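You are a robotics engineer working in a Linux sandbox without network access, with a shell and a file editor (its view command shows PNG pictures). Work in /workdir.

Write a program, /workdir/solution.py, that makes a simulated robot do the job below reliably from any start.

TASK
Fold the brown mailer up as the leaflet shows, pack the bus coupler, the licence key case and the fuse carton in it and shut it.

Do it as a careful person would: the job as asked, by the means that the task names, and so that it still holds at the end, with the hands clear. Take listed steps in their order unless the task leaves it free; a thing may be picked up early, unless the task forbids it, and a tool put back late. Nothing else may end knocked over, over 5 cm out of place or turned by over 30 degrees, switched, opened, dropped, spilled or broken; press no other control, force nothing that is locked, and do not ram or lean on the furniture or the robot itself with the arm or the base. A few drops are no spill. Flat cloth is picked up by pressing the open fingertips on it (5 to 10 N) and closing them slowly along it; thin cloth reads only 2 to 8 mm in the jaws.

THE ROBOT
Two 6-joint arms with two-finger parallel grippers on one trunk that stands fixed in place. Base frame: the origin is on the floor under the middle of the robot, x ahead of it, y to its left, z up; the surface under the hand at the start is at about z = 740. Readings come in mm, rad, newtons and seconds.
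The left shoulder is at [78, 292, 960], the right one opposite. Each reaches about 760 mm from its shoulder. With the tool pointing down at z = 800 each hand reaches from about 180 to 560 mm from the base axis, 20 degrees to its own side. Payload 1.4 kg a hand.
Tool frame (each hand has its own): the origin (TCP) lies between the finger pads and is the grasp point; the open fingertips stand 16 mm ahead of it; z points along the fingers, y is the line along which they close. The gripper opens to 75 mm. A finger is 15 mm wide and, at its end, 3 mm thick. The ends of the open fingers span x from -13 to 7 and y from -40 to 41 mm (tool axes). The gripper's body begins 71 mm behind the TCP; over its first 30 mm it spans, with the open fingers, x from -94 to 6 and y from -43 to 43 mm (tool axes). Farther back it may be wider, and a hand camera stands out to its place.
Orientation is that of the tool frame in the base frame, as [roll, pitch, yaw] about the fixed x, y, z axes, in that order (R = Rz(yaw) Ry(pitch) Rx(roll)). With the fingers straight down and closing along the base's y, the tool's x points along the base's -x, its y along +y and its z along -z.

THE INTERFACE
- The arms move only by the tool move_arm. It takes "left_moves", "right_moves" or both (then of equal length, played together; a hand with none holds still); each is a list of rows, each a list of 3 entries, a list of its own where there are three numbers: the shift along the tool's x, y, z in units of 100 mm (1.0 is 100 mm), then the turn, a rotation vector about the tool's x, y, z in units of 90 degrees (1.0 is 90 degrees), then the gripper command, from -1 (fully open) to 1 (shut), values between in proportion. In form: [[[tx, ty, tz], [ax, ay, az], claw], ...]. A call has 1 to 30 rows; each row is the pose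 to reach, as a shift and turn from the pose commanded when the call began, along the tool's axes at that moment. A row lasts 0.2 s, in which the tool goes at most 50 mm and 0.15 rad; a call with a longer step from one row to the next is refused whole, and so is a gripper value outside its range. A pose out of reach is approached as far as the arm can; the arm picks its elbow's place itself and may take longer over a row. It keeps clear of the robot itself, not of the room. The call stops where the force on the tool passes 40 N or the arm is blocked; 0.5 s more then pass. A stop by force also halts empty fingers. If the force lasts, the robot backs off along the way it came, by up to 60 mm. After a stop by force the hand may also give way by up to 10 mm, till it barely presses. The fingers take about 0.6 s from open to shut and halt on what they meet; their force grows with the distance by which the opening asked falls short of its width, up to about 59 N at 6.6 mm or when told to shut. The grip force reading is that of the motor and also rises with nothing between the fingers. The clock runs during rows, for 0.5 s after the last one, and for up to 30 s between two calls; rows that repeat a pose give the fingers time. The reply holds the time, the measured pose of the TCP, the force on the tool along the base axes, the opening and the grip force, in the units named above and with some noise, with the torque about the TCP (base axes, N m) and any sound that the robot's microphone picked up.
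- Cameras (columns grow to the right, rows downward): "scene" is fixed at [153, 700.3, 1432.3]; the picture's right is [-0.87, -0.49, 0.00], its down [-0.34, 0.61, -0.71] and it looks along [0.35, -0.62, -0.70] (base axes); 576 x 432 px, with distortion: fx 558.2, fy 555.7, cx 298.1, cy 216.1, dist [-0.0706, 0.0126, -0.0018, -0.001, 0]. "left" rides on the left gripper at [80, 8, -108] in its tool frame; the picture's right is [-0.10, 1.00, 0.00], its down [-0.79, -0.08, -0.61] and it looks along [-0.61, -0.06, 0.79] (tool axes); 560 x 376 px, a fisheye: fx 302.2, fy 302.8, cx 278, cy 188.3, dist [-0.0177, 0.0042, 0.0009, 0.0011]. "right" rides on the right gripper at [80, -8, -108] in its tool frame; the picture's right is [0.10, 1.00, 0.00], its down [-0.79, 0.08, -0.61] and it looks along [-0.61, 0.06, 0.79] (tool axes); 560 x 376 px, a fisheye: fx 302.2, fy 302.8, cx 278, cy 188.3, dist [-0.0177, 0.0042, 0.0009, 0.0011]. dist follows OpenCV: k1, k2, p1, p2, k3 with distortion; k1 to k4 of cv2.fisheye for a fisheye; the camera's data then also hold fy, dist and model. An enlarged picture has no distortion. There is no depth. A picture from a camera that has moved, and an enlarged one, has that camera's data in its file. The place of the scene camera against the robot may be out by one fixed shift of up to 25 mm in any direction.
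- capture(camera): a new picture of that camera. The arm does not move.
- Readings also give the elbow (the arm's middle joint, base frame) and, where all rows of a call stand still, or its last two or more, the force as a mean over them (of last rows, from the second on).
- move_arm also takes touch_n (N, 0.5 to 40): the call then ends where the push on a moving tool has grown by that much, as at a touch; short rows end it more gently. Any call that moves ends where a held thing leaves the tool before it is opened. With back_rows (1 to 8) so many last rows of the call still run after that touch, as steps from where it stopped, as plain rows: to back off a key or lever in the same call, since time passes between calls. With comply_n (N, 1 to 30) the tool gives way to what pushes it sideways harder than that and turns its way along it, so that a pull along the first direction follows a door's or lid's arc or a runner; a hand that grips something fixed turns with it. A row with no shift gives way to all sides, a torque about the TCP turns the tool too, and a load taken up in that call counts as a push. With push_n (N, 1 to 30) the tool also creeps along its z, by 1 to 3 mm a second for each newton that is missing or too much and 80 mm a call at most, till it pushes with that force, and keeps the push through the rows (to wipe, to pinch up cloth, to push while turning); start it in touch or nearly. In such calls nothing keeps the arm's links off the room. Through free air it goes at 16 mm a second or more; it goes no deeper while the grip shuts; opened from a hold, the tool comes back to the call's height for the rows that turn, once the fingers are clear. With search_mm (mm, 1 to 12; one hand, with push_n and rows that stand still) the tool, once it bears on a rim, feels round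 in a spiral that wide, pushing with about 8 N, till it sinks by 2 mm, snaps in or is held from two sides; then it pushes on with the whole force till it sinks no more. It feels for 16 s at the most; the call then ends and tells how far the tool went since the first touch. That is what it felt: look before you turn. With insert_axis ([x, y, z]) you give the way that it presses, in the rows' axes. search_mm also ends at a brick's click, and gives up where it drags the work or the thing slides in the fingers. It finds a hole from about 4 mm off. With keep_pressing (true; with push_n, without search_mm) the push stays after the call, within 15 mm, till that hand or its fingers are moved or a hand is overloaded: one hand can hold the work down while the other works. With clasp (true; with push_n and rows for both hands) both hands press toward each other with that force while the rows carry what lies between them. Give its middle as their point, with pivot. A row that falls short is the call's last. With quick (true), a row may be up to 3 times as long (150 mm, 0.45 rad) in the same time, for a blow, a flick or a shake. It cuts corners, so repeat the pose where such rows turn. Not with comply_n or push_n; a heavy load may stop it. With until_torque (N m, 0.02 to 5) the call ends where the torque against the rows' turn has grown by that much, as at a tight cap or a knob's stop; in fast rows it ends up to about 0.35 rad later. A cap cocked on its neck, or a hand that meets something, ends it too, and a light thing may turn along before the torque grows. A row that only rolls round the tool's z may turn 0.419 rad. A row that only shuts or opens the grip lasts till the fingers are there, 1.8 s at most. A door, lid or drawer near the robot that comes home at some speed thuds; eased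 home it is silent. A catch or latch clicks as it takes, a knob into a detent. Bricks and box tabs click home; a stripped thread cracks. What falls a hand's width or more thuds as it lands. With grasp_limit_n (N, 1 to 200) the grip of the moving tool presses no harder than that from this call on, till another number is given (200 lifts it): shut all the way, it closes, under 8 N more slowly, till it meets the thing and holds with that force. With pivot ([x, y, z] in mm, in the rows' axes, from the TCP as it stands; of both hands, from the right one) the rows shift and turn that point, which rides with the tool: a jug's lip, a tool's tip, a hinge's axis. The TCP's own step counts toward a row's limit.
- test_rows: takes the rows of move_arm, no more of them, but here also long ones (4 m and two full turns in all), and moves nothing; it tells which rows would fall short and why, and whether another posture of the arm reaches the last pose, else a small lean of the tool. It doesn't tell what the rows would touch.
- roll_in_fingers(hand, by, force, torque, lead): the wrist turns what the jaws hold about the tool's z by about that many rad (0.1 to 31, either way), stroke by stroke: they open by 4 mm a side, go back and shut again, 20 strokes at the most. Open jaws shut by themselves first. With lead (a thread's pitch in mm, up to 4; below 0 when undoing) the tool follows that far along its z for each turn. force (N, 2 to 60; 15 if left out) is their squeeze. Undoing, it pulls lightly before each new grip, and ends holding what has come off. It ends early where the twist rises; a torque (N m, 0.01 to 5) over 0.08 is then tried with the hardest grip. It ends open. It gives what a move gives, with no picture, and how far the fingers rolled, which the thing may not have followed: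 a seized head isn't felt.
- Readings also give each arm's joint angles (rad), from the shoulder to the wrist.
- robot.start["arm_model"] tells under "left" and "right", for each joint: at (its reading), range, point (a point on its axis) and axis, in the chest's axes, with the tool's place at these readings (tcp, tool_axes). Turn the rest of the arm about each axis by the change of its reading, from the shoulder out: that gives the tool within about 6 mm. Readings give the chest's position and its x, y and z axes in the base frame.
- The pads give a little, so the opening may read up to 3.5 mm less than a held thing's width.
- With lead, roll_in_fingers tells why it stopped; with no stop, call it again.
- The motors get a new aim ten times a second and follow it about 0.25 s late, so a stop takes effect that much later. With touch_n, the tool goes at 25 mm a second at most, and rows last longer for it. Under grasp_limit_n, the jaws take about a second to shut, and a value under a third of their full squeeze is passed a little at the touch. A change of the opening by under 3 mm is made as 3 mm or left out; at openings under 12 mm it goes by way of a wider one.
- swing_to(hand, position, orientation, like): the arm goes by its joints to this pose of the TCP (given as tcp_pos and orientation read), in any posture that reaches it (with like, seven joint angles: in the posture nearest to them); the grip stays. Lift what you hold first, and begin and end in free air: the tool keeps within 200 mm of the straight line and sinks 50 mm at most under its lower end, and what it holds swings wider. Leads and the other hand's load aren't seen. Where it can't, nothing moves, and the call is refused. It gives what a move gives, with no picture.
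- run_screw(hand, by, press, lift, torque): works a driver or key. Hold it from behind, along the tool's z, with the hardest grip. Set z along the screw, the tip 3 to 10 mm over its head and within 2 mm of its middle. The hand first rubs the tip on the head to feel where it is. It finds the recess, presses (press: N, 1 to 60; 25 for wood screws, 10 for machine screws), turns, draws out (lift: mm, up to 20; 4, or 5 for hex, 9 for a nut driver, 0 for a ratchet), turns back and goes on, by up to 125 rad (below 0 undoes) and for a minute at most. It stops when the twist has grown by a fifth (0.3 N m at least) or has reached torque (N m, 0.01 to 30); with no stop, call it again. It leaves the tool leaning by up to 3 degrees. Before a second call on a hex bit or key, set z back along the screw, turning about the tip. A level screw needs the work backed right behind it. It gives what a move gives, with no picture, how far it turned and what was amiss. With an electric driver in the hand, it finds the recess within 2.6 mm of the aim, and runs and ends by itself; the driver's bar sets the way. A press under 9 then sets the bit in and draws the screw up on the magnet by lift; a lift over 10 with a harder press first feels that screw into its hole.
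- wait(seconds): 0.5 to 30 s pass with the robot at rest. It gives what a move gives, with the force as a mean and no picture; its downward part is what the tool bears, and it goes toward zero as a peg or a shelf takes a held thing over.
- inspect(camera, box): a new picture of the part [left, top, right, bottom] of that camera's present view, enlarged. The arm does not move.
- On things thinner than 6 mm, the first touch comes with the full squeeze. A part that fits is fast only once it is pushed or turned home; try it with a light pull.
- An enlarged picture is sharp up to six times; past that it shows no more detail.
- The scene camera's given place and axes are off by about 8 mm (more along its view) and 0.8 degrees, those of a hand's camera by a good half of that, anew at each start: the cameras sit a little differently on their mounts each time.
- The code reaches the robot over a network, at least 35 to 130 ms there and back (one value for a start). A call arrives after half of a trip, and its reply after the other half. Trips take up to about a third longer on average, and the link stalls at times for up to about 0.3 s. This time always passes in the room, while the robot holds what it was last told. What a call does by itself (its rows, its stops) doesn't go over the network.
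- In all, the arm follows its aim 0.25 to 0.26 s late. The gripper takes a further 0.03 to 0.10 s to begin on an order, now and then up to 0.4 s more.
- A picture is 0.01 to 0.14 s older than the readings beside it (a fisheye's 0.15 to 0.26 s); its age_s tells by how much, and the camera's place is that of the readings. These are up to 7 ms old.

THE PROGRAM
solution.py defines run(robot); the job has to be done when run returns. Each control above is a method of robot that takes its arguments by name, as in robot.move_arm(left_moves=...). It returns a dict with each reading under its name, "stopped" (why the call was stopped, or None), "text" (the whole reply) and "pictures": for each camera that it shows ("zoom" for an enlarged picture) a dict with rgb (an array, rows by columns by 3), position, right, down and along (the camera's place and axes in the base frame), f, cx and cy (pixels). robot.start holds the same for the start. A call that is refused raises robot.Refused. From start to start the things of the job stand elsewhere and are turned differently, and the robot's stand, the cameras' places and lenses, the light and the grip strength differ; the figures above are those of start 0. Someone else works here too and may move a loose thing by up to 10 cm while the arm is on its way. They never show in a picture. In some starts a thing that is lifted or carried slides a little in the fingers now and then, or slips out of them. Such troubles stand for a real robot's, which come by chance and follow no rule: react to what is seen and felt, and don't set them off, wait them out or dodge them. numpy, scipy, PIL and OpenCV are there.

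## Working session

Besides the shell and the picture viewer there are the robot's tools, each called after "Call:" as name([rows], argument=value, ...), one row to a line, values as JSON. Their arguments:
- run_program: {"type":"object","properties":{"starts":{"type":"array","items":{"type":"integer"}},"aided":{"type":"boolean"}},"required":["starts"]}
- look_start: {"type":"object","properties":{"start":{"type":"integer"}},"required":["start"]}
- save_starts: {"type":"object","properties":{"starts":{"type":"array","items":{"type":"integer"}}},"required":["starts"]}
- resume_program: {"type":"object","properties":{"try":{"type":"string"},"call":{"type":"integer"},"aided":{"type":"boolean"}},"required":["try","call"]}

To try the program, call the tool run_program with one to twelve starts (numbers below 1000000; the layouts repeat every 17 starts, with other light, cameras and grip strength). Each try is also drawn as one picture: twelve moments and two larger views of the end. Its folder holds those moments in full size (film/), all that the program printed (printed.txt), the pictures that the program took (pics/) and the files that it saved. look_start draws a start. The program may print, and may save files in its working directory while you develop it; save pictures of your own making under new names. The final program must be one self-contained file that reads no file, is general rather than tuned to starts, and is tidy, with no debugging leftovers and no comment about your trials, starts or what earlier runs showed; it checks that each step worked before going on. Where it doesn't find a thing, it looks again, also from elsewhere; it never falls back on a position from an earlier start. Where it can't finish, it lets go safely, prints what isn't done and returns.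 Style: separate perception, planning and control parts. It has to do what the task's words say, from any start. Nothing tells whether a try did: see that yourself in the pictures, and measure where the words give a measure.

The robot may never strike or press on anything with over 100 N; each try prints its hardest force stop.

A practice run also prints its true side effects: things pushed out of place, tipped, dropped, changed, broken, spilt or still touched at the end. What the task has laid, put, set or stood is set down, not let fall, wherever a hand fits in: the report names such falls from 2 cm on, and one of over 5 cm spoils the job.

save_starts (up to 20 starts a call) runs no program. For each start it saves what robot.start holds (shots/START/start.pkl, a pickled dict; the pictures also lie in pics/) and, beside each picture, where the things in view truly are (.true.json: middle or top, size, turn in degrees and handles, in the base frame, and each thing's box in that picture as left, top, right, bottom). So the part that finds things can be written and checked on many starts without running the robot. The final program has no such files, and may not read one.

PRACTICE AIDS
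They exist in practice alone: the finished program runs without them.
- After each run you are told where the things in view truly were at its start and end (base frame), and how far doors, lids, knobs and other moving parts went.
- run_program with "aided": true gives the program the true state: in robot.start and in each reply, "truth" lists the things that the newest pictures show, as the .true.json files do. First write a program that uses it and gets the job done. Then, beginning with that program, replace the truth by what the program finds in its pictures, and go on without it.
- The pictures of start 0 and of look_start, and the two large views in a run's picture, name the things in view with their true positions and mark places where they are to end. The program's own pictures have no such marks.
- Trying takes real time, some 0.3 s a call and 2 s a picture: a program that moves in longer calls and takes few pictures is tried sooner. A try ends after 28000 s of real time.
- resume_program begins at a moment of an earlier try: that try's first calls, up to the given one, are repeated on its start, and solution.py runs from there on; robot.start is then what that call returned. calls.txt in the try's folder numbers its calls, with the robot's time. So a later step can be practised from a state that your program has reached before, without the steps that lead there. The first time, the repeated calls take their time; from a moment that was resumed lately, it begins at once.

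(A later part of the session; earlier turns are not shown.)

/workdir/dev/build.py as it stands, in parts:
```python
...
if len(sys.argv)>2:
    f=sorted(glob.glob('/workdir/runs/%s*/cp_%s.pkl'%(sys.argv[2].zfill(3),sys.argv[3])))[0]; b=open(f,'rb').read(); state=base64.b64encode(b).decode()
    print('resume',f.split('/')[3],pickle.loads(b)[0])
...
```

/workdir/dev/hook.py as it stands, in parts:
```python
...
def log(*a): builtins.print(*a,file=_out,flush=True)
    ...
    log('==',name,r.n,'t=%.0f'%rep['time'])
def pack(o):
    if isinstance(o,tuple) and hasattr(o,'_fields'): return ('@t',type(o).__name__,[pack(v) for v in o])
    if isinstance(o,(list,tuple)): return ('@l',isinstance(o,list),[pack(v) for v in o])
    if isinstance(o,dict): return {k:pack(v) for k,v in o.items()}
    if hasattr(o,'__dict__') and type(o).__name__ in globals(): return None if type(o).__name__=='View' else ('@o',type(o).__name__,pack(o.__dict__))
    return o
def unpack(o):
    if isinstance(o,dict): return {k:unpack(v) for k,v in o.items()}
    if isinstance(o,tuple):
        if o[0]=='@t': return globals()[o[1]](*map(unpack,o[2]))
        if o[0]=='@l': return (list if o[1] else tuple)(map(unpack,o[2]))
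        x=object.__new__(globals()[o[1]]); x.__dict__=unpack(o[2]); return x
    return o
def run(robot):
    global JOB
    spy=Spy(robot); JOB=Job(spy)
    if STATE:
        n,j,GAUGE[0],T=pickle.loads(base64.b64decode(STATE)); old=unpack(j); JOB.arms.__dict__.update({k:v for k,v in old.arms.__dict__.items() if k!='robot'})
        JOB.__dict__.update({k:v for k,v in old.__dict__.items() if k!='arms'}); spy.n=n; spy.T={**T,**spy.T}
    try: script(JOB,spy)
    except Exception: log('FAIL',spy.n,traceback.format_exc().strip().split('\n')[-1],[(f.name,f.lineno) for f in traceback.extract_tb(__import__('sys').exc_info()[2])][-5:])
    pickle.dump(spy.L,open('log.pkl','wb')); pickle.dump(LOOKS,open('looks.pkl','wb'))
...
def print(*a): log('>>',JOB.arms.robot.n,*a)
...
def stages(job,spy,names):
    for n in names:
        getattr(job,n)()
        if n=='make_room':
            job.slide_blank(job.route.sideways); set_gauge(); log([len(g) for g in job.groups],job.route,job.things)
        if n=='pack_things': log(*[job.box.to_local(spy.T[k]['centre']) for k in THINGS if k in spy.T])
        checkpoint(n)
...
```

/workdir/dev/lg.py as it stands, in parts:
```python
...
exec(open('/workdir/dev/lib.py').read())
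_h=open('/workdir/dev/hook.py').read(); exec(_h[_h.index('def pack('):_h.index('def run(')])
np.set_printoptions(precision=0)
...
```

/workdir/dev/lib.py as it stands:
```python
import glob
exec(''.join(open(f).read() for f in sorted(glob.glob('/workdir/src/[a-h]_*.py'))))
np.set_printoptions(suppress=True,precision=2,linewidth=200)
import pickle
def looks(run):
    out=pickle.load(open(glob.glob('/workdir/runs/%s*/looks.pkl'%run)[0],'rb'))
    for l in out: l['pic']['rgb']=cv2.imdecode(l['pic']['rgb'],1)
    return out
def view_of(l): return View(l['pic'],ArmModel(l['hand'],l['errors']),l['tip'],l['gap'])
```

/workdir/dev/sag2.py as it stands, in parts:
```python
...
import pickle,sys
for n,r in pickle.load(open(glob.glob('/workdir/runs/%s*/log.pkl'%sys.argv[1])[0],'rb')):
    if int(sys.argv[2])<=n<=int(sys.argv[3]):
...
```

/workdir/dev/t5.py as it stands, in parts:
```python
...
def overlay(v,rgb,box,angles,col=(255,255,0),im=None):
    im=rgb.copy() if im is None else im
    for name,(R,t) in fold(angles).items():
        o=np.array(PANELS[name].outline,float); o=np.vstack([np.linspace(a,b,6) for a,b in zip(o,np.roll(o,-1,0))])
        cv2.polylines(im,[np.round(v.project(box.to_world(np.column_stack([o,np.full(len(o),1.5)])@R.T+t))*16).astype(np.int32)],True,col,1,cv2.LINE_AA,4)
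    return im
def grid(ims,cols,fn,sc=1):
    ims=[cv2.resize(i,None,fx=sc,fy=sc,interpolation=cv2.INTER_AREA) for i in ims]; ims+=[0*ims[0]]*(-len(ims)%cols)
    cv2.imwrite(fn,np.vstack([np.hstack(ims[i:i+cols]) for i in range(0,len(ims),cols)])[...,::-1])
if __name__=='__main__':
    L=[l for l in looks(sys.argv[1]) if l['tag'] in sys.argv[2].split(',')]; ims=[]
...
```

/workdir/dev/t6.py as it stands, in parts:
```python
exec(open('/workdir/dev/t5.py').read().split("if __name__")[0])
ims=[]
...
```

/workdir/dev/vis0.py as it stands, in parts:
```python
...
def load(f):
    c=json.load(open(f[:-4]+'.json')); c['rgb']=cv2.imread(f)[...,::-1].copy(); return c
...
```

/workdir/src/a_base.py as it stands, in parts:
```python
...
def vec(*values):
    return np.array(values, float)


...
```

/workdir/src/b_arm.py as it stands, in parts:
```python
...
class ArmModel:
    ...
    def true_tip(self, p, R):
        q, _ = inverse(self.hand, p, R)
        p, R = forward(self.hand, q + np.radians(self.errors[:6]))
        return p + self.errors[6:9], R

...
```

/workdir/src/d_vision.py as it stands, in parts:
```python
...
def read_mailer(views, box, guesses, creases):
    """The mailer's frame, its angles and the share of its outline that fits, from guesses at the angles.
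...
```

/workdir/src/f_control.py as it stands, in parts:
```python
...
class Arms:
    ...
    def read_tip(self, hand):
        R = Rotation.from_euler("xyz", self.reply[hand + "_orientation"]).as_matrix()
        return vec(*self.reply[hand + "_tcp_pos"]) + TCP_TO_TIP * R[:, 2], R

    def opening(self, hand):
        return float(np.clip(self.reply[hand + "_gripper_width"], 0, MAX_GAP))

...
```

View /workdir/tmp/a.png

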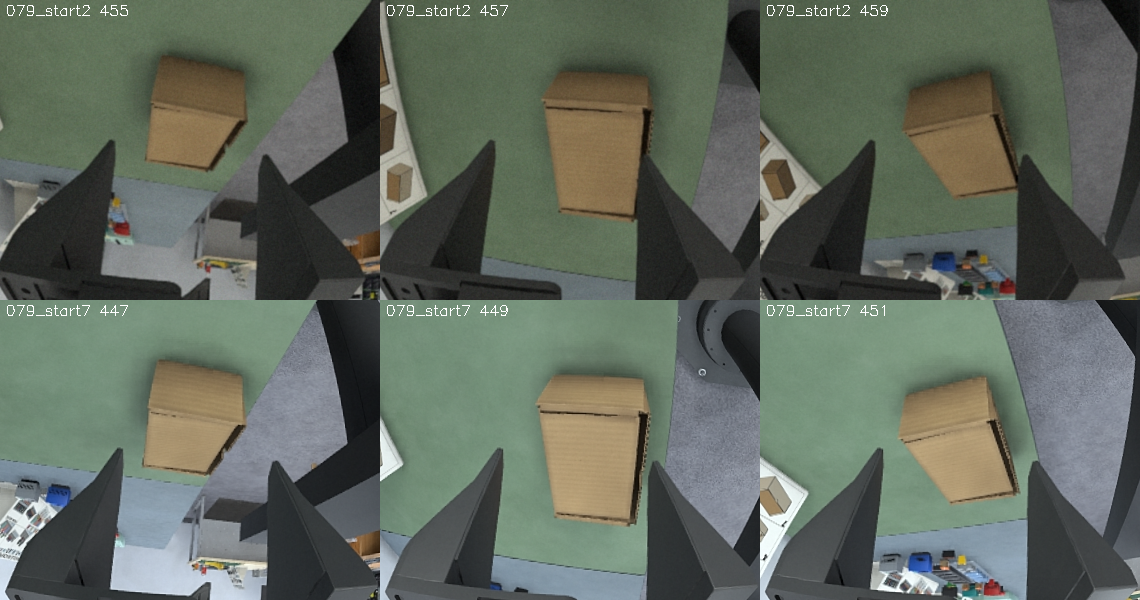

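```bash
cd /workdir/dev; cat > t9.py <<'E'
exec(open('/workdir/dev/t5.py').read().split("if __name__")[0])
_h=open('/workdir/dev/hook.py').read(); exec(_h[_h.index('def pack('):_h.index('def run(')])
def cp(run,name): return unpack(pickle.load(open(glob.glob('/workdir/runs/%s*/cp_%s.pkl'%(run,name))[0],'rb'))[1])
def moves(run,a,b,name):
    j=cp(run,'make_room')
    for n,r in pickle.load(open(glob.glob('/workdir/runs/%s*/log.pkl'%run)[0],'rb')):
        if a<=n<=b:
            h='right' if 'carton' not in name else 'left'; R=Rotation.from_euler('xyz',r[h+'_orientation']).as_matrix(); p=vec(*r[h+'_tcp_pos'])+16*R[:,2]
            t=[t for t in r['truth'] if t['name']==name]
            print(n,(j.arms.models[h].true_tip(p,R)[0]-(0,0,740)).round().astype(int),'g%.0f'%r[h+'_gripper_width'],t and (t[0]['centre'],t[0]['yaw']),r['stopped'] or '')
E
cat > t10.py <<'E'
exec(open('/workdir/dev/t9.py').read())
for r,n in (('079_start1','bus coupler'),('079_start3','licence key case')):
    j=cp(r,'roll_sides'); print(j.things,j.room.edge)
moves('079_start1',283,312,'bus coupler'); moves('079_start3',305,326,'licence key case')
L=looks('079_start7')[-9:]; j=cp('079_start7','fold_flaps'); V=[view_of(l) for l in L[:3]]
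b,a,sh=read_mailer(V,j.box,[{**j.angles,'lid':90,'tuck':66},j.angles],['front','back','lid','tuck']); print(b,sh,{k:round(a[k]) for k in ['front','back','lid','tuck']})
grid([overlay(v,l['pic']['rgb'],b,a) for v,l in zip(V,L)]+[np.dstack([v.card*255,v.card*255,v.hidden*255]).astype(np.uint8) for v in V],3,'/workdir/tmp/a.png',.7)
E
python3 t10.py
```

```text
{'bus coupler': (262.0, -219.0, 2.0 deg), 'licence key case': (630.0, -206.0, 26.0 deg), 'fuse carton': (559.0, 398.0, -90.0 deg)} 188.0
{'bus coupler': (532.0, -283.0, 22.0 deg), 'licence key case': (288.0, -296.0, 22.0 deg), 'fuse carton': (612.0, 331.0, -34.0 deg)} 244.0
283 [ 260 -332  235] g0 ([267.0, -218.0, 748.0], 3.0) 
284 [ 260 -332  235] g0 ([267.0, -218.0, 748.0], 3.0) 
285 [ 260 -332  235] g0 ([267.0, -218.0, 748.0], 3.0) 
286 [ 260 -332  235] g0 ([267.0, -218.0, 748.0], 3.0) 
287 [ 261 -218  127] g74 ([267.0, -218.0, 748.0], 3.0) 
289 [ 263 -221   44] g0 ([267.0, -218.0, 748.0], 3.0) 
290 [ 260 -221   14] g0 ([267.0, -218.0, 748.0], 3.0) 
291 [ 329 -209   14] g0 ([270.0, -217.0, 748.0], 3.0) 
292 [ 328 -211   23] g0 ([270.0, -217.0, 748.0], 3.0) 
293 [ 324 -214  151] g0 ([270.0, -217.0, 748.0], 3.0) 
294 [ 315 -215  125] g74 ([270.0, -217.0, 748.0], 3.0) 
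296 [ 261 -331  235] g0 ([270.0, -217.0, 748.0], 3.0) 
297 [ 267 -219  129] g75 ([270.0, -217.0, 748.0], 3.0) 
299 [ 268 -217   48] g0 ([270.0, -217.0, 748.0], 3.0) 
300 [ 265 -216   15] g0 ([270.0, -217.0, 748.0], 3.0) 
301 [ 329 -210   14] g0 ([271.0, -217.0, 748.0], 2.0) 
302 [ 329 -211   22] g0 ([271.0, -217.0, 748.0], 2.0) 
303 [ 322 -213  154] g0 ([271.0, -217.0, 748.0], 2.0) 
304 [ 312 -216  130] g75 ([271.0, -217.0, 748.0], 2.0) 
306 [ 261 -330  234] g0 ([271.0, -217.0, 748.0], 2.0) 
307 [ 268 -219  127] g75 ([271.0, -217.0, 748.0], 2.0) 
309 [ 269 -221   44] g0 ([271.0, -217.0, 748.0], 2.0) 
310 [ 267 -218   14] g0 ([271.0, -217.0, 748.0], 2.0) 
311 [ 330 -210   15] g0 ([278.0, -214.0, 748.0], 3.0) 
312 [ 327 -212   23] g0 ([278.0, -214.0, 748.0], 3.0) 
305 [ 287 -298  128] g75 ([287.0, -303.0, 748.0], -157.0) 
307 [ 285 -298   48] g0 ([287.0, -303.0, 748.0], -157.0) 
308 [ 281 -297   15] g0 ([287.0, -303.0, 748.0], -157.0) 
309 [ 324 -287   16] g0 ([287.0, -303.0, 748.0], -157.0) 
310 [ 320 -289   26] g0 ([287.0, -303.0, 748.0], -157.0) 
311 [ 317 -290  155] g0 ([287.0, -303.0, 748.0], -157.0) 
312 [ 308 -291  128] g74 ([287.0, -303.0, 748.0], -157.0) 
314 [ 261 -330  236] g0 ([287.0, -303.0, 748.0], -157.0) 
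315 [ 286 -298  128] g75 ([287.0, -303.0, 748.0], -157.0) 
317 [ 286 -298   48] g0 ([287.0, -303.0, 748.0], -157.0) 
318 [ 282 -296   15] g0 ([287.0, -303.0, 748.0], -157.0) 
319 [ 323 -287   15] g0 ([287.0, -303.0, 748.0], -157.0) 
320 [ 319 -289   25] g0 ([287.0, -303.0, 748.0], -157.0) 
321 [ 316 -291  155] g0 ([287.0, -303.0, 748.0], -157.0) 
322 [ 308 -292  129] g75 ([287.0, -303.0, 748.0], -157.0) 
324 [ 260 -331  236] g0 ([287.0, -303.0, 748.0], -157.0) 
325 [ 286 -300  128] g74 ([287.0, -303.0, 748.0], -157.0) 
(377.8, 0.1, -2.1 deg) 0.627287853577371 {'front': 86, 'back': 91, 'lid': 113, 'tuck': 27}
```

View /workdir/tmp/a.png

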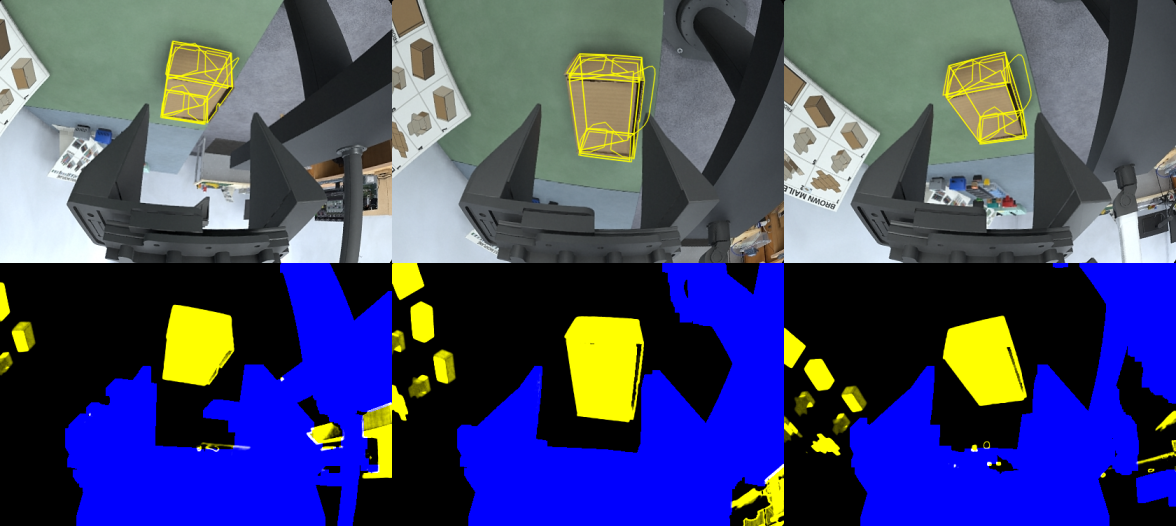

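```bash
cd /workdir; wc src/*.py; ls dev
```

```text
  117   400  3243 src/a_base.py
  112   709  4759 src/b_arm.py
  158   904  7038 src/c_mailer.py
  359  2287 18724 src/d_vision.py
  313  2228 15125 src/e_plan.py
  124   660  6108 src/f_control.py
  609  2965 30622 src/g_job.py
 1792 10153 85619 total
blank.py
box0.py
build.py
cal1.py
cal2.py
cal3.py
clear.py
col1.py
dry.py
drys.py
e1.py
e10.py
e11.py
e12.py
e2.py
e3.py
e4.py
e5.py
e6.py
e7.py
e8.py
e9.py
hook.py
kin.py
kin_test.py
lay.py
lg.py
lib.py
lib0.py
maps.py
mk.sh
mont.py
o.sh
ortho.py
res.py
resume.py
s1.py
s2.py
s3.py
sag.py
sag2.py
t1.py
t10.py
t2.py
t3.py
t4.py
t5.py
t6.py
t7.py
t8.py
t9.py
t_cal.py
t_k.py
t_reach.py
vis0.py
```

```bash
cd /workdir; cat src/a_base.py src/b_arm.py src/c_mailer.py
```

```text
"""Folds a roll-end mailer from its flat blank, packs three things in it and shuts it.

Parts: geometry, models of arm and mailer, perception, planning, control, and the job.
Lengths are in mm and angles in degrees, except for joint angles.
"""
from collections import namedtuple
from contextlib import suppress
from itertools import product

import cv2
import numpy as np
from scipy.ndimage import gaussian_filter, map_coordinates
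from scipy.spatial import cKDTree
from scipy.spatial.transform import Rotation

HANDS = ("left", "right")
SIDE = {"left": 1, "right": -1}
OTHER = {"left": "right", "right": "left"}
TABLE_Z = 740.0


class Failure(Exception):
    """A step of the job could not be done."""


# ======================================================================================
# Geometry
# ======================================================================================

def vec(*values):
    return np.array(values, float)


def sind(angle):
    return np.sin(np.radians(angle))


def cosd(angle):
    return np.cos(np.radians(angle))


def rot_x(angle):
    c, s = cosd(angle), sind(angle)
    return np.array([[1, 0, 0], [0, c, -s], [0, s, c]])


def rot_y(angle):
    c, s = cosd(angle), sind(angle)
    return np.array([[c, 0, s], [0, 1, 0], [-s, 0, c]])


def rot_z(angle):
    c, s = cosd(angle), sind(angle)
    return np.array([[c, -s, 0], [s, c, 0], [0, 0, 1]])


def from_rotvec(w):
    return cv2.Rodrigues(np.asarray(w, float))[0]


def to_rotvec(R):
    return Rotation.from_matrix(R).as_rotvec()


def wrap(angle, period=360.0):
    return (angle + period / 2) % period - period / 2


def ramp(values, zero, one):
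    return np.clip((values - zero) / (one - zero), 0, 1)


def distances(points, others):
    """For each point, how far the nearest of the others is, seen from above."""
    return cKDTree(others[:, :2]).query(points[..., :2])[0]


DOWN = np.diag([-1.0, 1.0, -1.0])

# The point between the fingertips, the tool's axes, the opening, and the force (N) to exert there.
Pose = namedtuple("Pose", "p R gap force", defaults=(0.0, np.zeros(3)))


def tool_axes(lean_x=0.0, lean_y=0.0, spin=0.0):
    """Fingers down, turned by spin about the vertical, the hand leaning toward +x and +y."""
    return rot_x(-lean_y) @ rot_y(lean_x) @ rot_z(spin) @ DOWN


class Frame:
    """A place and a heading on the table."""

    def __init__(self, x, y, yaw):
        self.x, self.y, self.yaw = float(x), float(y), float(wrap(yaw))
        self.origin = vec(x, y, TABLE_Z)
        self.R = rot_z(yaw)

    def __repr__(self):
        return f"({self.x:.1f}, {self.y:.1f}, {self.yaw:.1f} deg)"

    def turned(self, angle):
        return Frame(self.x, self.y, self.yaw + angle)

    def near(self, other, distance, angle):
        return np.linalg.norm(self.origin - other.origin) < distance and abs(wrap(self.yaw - other.yaw)) < angle

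    def to_world(self, points):
        return self.origin + np.asarray(points, float) @ self.R.T

    def to_local(self, points):
        return (np.asarray(points, float) - self.origin) @ self.R

    def pose(self, x, y, z, axes, gap=0.0, force=(0, 0, 0)):
        return Pose(self.to_world((x, y, z)), self.R @ axes, gap, self.R @ force)


WORLD = Frame(0, 0, 0)


# ======================================================================================
# Model of an arm
# ======================================================================================

JOINT_MIN = vec(-2.583, -1.536, 0.035, -1.536, 0.035, -2.059)
JOINT_MAX = vec(3.019, 2.059, 3.054, 1.536, 3.107, 2.059)
JOINT_STIFFNESS = 1000 * vec(80, 80, 80, 10, 10, 10)
UPPER_ARM = 264.0
FOREARM = vec(245, 0, 60)
WRIST_LINK = 74.0
TCP_TO_TIP = 16.0
WRIST_TO_TIP = vec(44, 0, 166.3 + TCP_TO_TIP)
MAX_GAP = 75.0
HAND_BALLS = np.array([(-14, 0, -45, 42), (-45, 0, -95, 68), (-44, 0, -165, 50), (80, 0, -124, 32)], float)
TRUNK_CORNER = vec(162, 895)


def shoulder(hand):
    return vec(60, 300 * SIDE[hand], 960)


def forward(hand, q):
    """Fingertip point and tool axes at the joint angles q."""
    s, a = SIDE[hand], np.degrees(q)
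    R = rot_z(-s * a[0])
    p = shoulder(hand) + R @ vec(20, 0, 0)
    R = R @ rot_y(a[1])
    p = p + R @ vec(0, 0, UPPER_ARM)
    R = R @ rot_y(a[2] - 90)
    p = p + R @ FOREARM
    R = R @ rot_y(a[3] - 90)
    p = p - R[:, 2] * WRIST_LINK
    R = R @ rot_x(s * (a[4] - 90)) @ rot_z(s * a[5]) @ DOWN
    return p + R @ WRIST_TO_TIP, R


def inverse(hand, p, R):
    """Joint angles for a fingertip pose, and the margin to the limits (negative: out of reach)."""
    s = SIDE[hand]
    wrist = p - R @ WRIST_TO_TIP - shoulder(hand)
    yaw = np.arctan2(wrist[1], wrist[0])
    M = rot_z(-np.degrees(yaw)) @ R @ DOWN
    pitch = np.arctan2(M[0, 2], M[2, 2])
    roll = -np.arcsin(np.clip(M[1, 2], -1, 1))
    spin = np.arctan2(M[1, 0], M[1, 1])
    out = np.hypot(wrist[0], wrist[1]) - 20 + WRIST_LINK * np.sin(pitch)
    up = wrist[2] + WRIST_LINK * np.cos(pitch)
    reach, lower = np.hypot(out, up), np.linalg.norm(FOREARM)
    bend = np.arccos(np.clip((reach**2 - UPPER_ARM**2 - lower**2) / (2 * UPPER_ARM * lower), -1, 1))
    q2 = np.arctan2(out, up) - np.arctan2(lower * np.sin(bend), UPPER_ARM + lower * np.cos(bend))
    q3 = bend + np.arctan2(FOREARM[2], FOREARM[0])
    q = vec(-s * yaw, q2, q3, pitch - q2 - q3 + np.pi, np.pi / 2 + s * roll, s * spin)
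    return q, min(np.min(q - JOINT_MIN), np.min(JOINT_MAX - q), (UPPER_ARM + lower - reach) / 100)


def give(hand, q):
    """How far each joint yields (rad) per newton at the fingertips."""
    tip = forward(hand, q)[0]
    levers = np.array([(forward(hand, q + 1e-4 * unit)[0] - tip) / 1e-4 for unit in np.eye(6)])
    return levers / JOINT_STIFFNESS[:, None]


def gripper_corners(pose):
    """The corners of the two fingers and of the palm."""
    corners = ((6, 0, 0), (-7, 3, 0), (6, 0, 69), (6, 24, 69), (-94, 24, 69), (-94, 0, 69))
    fingers = [[(x, s * (pose.gap / 2 + out), -up) for x, out, up in corners] for s in (1, -1)]
    palm = list(product((6, -94), (-43, 43), (-75, -110)))
    return [pose.p + np.array(body) @ pose.R.T for body in (*fingers, palm)]


def hand_clearance(pose, points):
    """How far a hand with its camera stays from some points and from the robot's trunk."""
    centres = pose.p + HAND_BALLS[:, :3] @ pose.R.T
    to_trunk = np.linalg.norm(np.maximum(centres[:, ::2] - TRUNK_CORNER, 0), axis=1)
    return np.min(np.minimum(to_trunk, cKDTree(points).query(centres)[0]) - HAND_BALLS[:, 3])


class ArmModel:
    """How an arm and its camera truly lie against their readings.

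    The errors are six joint offsets, a shift of the shoulder, and a shift and a turn of the camera.
    """
    SPREAD = vec(0.5, 0.3, 0.6, 2.5, 2.5, 3.0, 7, 3, 2, 4, 4, 5, 0.35, 0.35, 0.35)
    USUAL = vec(0, 0, 0.5, 0, 0, 0, 0, 0, 0, 0, 0, 0, 0, 0, 0)

    def __init__(self, hand, errors=None):
        self.hand = hand
        self.errors = self.USUAL.copy() if errors is None else errors

    def true_tip(self, p, R):
        q, _ = inverse(self.hand, p, R)
        p, R = forward(self.hand, q + np.radians(self.errors[:6]))
        return p + self.errors[6:9], R

    def joints_for(self, pose):
        """The joint angles to command for a true pose and its force, and their margin."""
        q, margin = inverse(self.hand, pose.p - self.errors[6:9], pose.R)
        if pose.force.any():
            q = q + give(self.hand, q) @ pose.force
        q = q - np.radians(self.errors[:6])
        return q, min(margin, inverse(self.hand, *forward(self.hand, q))[1], *(q - JOINT_MIN), *(JOINT_MAX - q))

    def reaches(self, pose, margin=0.06):
        return self.joints_for(pose)[1] > margin

    def true_camera(self, tip, camera):
        """True place and axes of the camera, from those read and the fingertip pose read."""
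        p, R = self.true_tip(*tip)
        place = tip[1].T @ (camera[0] - tip[0]) + self.errors[9:12]
        return p + R @ place, R @ from_rotvec(np.radians(self.errors[12:])) @ tip[1].T @ camera[1]


# ======================================================================================
# Models of the mailer and of what goes in it
# ======================================================================================
# The mailer's frame lies under the middle of the base: x toward the lid, y along the front wall, z up.

CARD = 3.0
BASE_X, BASE_Y = 51.5, 88.3
WALL = 70.0
EAR_Y = 85.0
TOP_Y, INNER_Y, FLAP_END = 159.3, 166.0, 232.5
LID_X, TUCK_X, TUCK_END = 122.9, 222.0, 284.0
WING_Y = 77.0

Panel = namedtuple("Panel", "parent hinge axis outline")


def mirrored(half):
    """An outline that is symmetric in y, from its half at positive y."""
    return [*half, *[(x, -y) for x, y in half[::-1] if y != 0]]


def make_panels():
    notch = [(-111, 0), (-114, 7.5), (-121.5, 10.5)]
    panels = {
        "base": Panel(None, None, None, mirrored([(-BASE_X, BASE_Y), (BASE_X, BASE_Y)])),
        "front": Panel("base", (-BASE_X, 0), (0, 1), mirrored([*notch, (-121.5, EAR_Y), (-BASE_X, EAR_Y)])),
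        "back": Panel("base", (BASE_X, 0), (0, -1), mirrored([(BASE_X, EAR_Y), (LID_X, EAR_Y)])),
        "lid": Panel("back", (LID_X, 0), (0, -1), mirrored([(LID_X, WING_Y), (TUCK_X, WING_Y)])),
        "tuck": Panel("lid", (TUCK_X, 0), (0, -1),
                      mirrored([(TUCK_X, 72), (262, 72), (273, 69), (281, 61), (TUCK_END, 50)])),
    }
    ear = [(53.8, EAR_Y), (53.8, 127.5), (57.5, 131), (104, 131), (118.5, 106.5), (119.5, EAR_Y)]
    wing = [(123.5, WING_Y), (125.5, 89), (131, 103), (141, 117), (153, 128), (165, 137.5), (192, 137.5),
            (213, WING_Y)]
    flaps = {
        "front ear": ("front", EAR_Y, [(-x, y) for x, y in ear]),
        "back ear": ("back", EAR_Y, ear),
        "wing": ("lid", WING_Y, wing),
        "outer": ("base", BASE_Y, [(-52.5, BASE_Y), (-52.5, TOP_Y), (52.5, TOP_Y), (52.5, BASE_Y)]),
        "top": ("{} outer", TOP_Y, [(-48.5, TOP_Y), (-48.3, INNER_Y), (48.3, INNER_Y), (48.5, TOP_Y)]),
        "inner": ("{} top", INNER_Y, [(-48.3, INNER_Y), (-45.5, FLAP_END), (-10, FLAP_END), (-8, 235.5),
                                      (8, 235.5), (10, FLAP_END), (45.5, FLAP_END), (48.3, INNER_Y)]),
    }
    for hand, s in SIDE.items():
        for name, (parent, hinge, outline) in flaps.items():
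            panels[f"{hand} {name}"] = Panel(parent.format(hand), (0, s * hinge), (s, 0),
                                             [(x, s * y) for x, y in outline])
    return panels


PANELS = make_panels()
SMALL_FLAPS = [name for name in PANELS if name.endswith(("front", "ear", "wing", "tuck"))]
CREASE_ANGLES = range(-15, 121, 4)

# Where a folded crease comes to rest, and the least angle that will do for the steps after it.
Rest = namedtuple("Rest", "usual least")
RESTS = {"back": Rest(85, 60), "front": Rest(83, 40), "ear": Rest(88, 78), "outer": Rest(90, 82), "top": Rest(90, 65),
         "inner": Rest(90, 65), "wing": Rest(88, 78), "tuck": Rest(66, 54), "lid": Rest(90, 85)}


def rest_of(crease):
    return RESTS[crease.split()[-1]]


def fold(angles):
    """For each panel, the turn and shift that take it from the flat blank to these crease angles."""
    places = {}
    for name, panel in PANELS.items():
        if panel.parent is None:
            places[name] = np.eye(3), np.zeros(3)
            continue
        R, t = places[panel.parent]
        turn = from_rotvec(np.radians(angles.get(name, 0.0)) * vec(*panel.axis, 0))
        hinge = vec(*panel.hinge, CARD / 2)
        places[name] = R @ turn, t + R @ (hinge - turn @ hinge)
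    return places


def crease_moment(length, angle):
    """The moment (N mm) that it takes to fold a fresh crease on at angle."""
    return 1.1 * length * np.radians(min(angle, 0.4 * angle + 8))


def rim_points(outline, spacing):
    """Points along an outline, clear of its corners, with the outward normal at each."""
    corners = np.array(outline, float)
    ahead = np.roll(corners, -1, axis=0)
    sense = np.sign(np.sum(corners[:, 0] * ahead[:, 1] - corners[:, 1] * ahead[:, 0]))
    points, normals = [], []
    for a, b in zip(corners, ahead):
        length = np.linalg.norm(b - a)
        if length > 9:
            count = max(1, int((length - 6) / spacing))
            along = (b - a) / length
            points += [a + along * (3 + (length - 6) * (i + 0.5) / count) for i in range(count)]
            normals += [sense * vec(along[1], -along[0])] * count
    return np.array(points), np.array(normals)


def inside(outline, points):
    """Which of the points lie inside an outline."""
    corners = np.array(outline, float)
    result = np.zeros(len(points), bool)
    for a, b in zip(corners, np.roll(corners, -1, axis=0)):
        if a[1] != b[1]:
            crossing = a[0] + (points[:, 1] - a[1]) * (b[0] - a[0]) / (b[1] - a[1])
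            result ^= ((a[1] > points[:, 1]) != (b[1] > points[:, 1])) & (points[:, 0] < crossing)
    return result


def on_blank(points):
    return np.any([inside(panel.outline, points) for panel in PANELS.values()], axis=0)


def blank_rim():
    """Points on the upper rim of the flat blank, with outward normals."""
    points, normals = map(np.vstack, zip(*[rim_points(panel.outline, 4) for panel in PANELS.values()]))
    free = ~on_blank(points + 2 * normals) & ~on_blank(points + 6 * normals)
    return (np.column_stack([points[free], np.full(free.sum(), CARD)]),
            np.column_stack([normals[free], np.zeros(free.sum())]))


BLANK_RIM = blank_rim()


def plate(outline):
    """Points round both faces of a panel, and the direction of the rim at each (none at the corners)."""
    points, normals = rim_points(outline, 7)
    points, along = np.vstack([points, outline]), np.vstack([normals[:, ::-1] * (1, -1), np.zeros_like(outline)])
    return (np.vstack([np.column_stack([points, np.full(len(points), z)]) for z in (0, CARD)]),
            np.tile(np.column_stack([along, np.zeros(len(along))]), (2, 1)))


PLATES = {name: plate(panel.outline) for name, panel in PANELS.items()}


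def placed_plates(box, angles, step=0.0):
    """The plates' points in the base frame, moved along their rims by step."""
    return [box.to_world((PLATES[name][0] + step * PLATES[name][1]) @ R.T + t) for name, (R, t) in fold(angles).items()]


def free_rim(name):
    """The indices of those of all plates' points that lie on a panel, away from its hinge."""
    first = sum(len(PLATES[other][0]) for other in list(PANELS)[:list(PANELS).index(name)])
    offsets, (along_x, along_y) = PLATES[name][0][:, :2] - PANELS[name].hinge, PANELS[name].axis
    return first + np.flatnonzero(np.abs(offsets @ (along_y, -along_x)) > 10)


Thing = namedtuple("Thing", "length width tints")
THINGS = {"bus coupler": Thing(78, 46, ["green", "grey"]), "licence key case": Thing(72, 44, ["blue"]),
          "fuse carton": Thing(70, 40, ["yellow"])}
THING_HEIGHT = 16.0


def thing_rim(name, place):
    x, y = THINGS[name].length / 2, THINGS[name].width / 2
    return place.to_world([(a * x, b * y, 0) for a in np.linspace(-1, 1, 9) for b in np.linspace(-1, 1, 5)])
```

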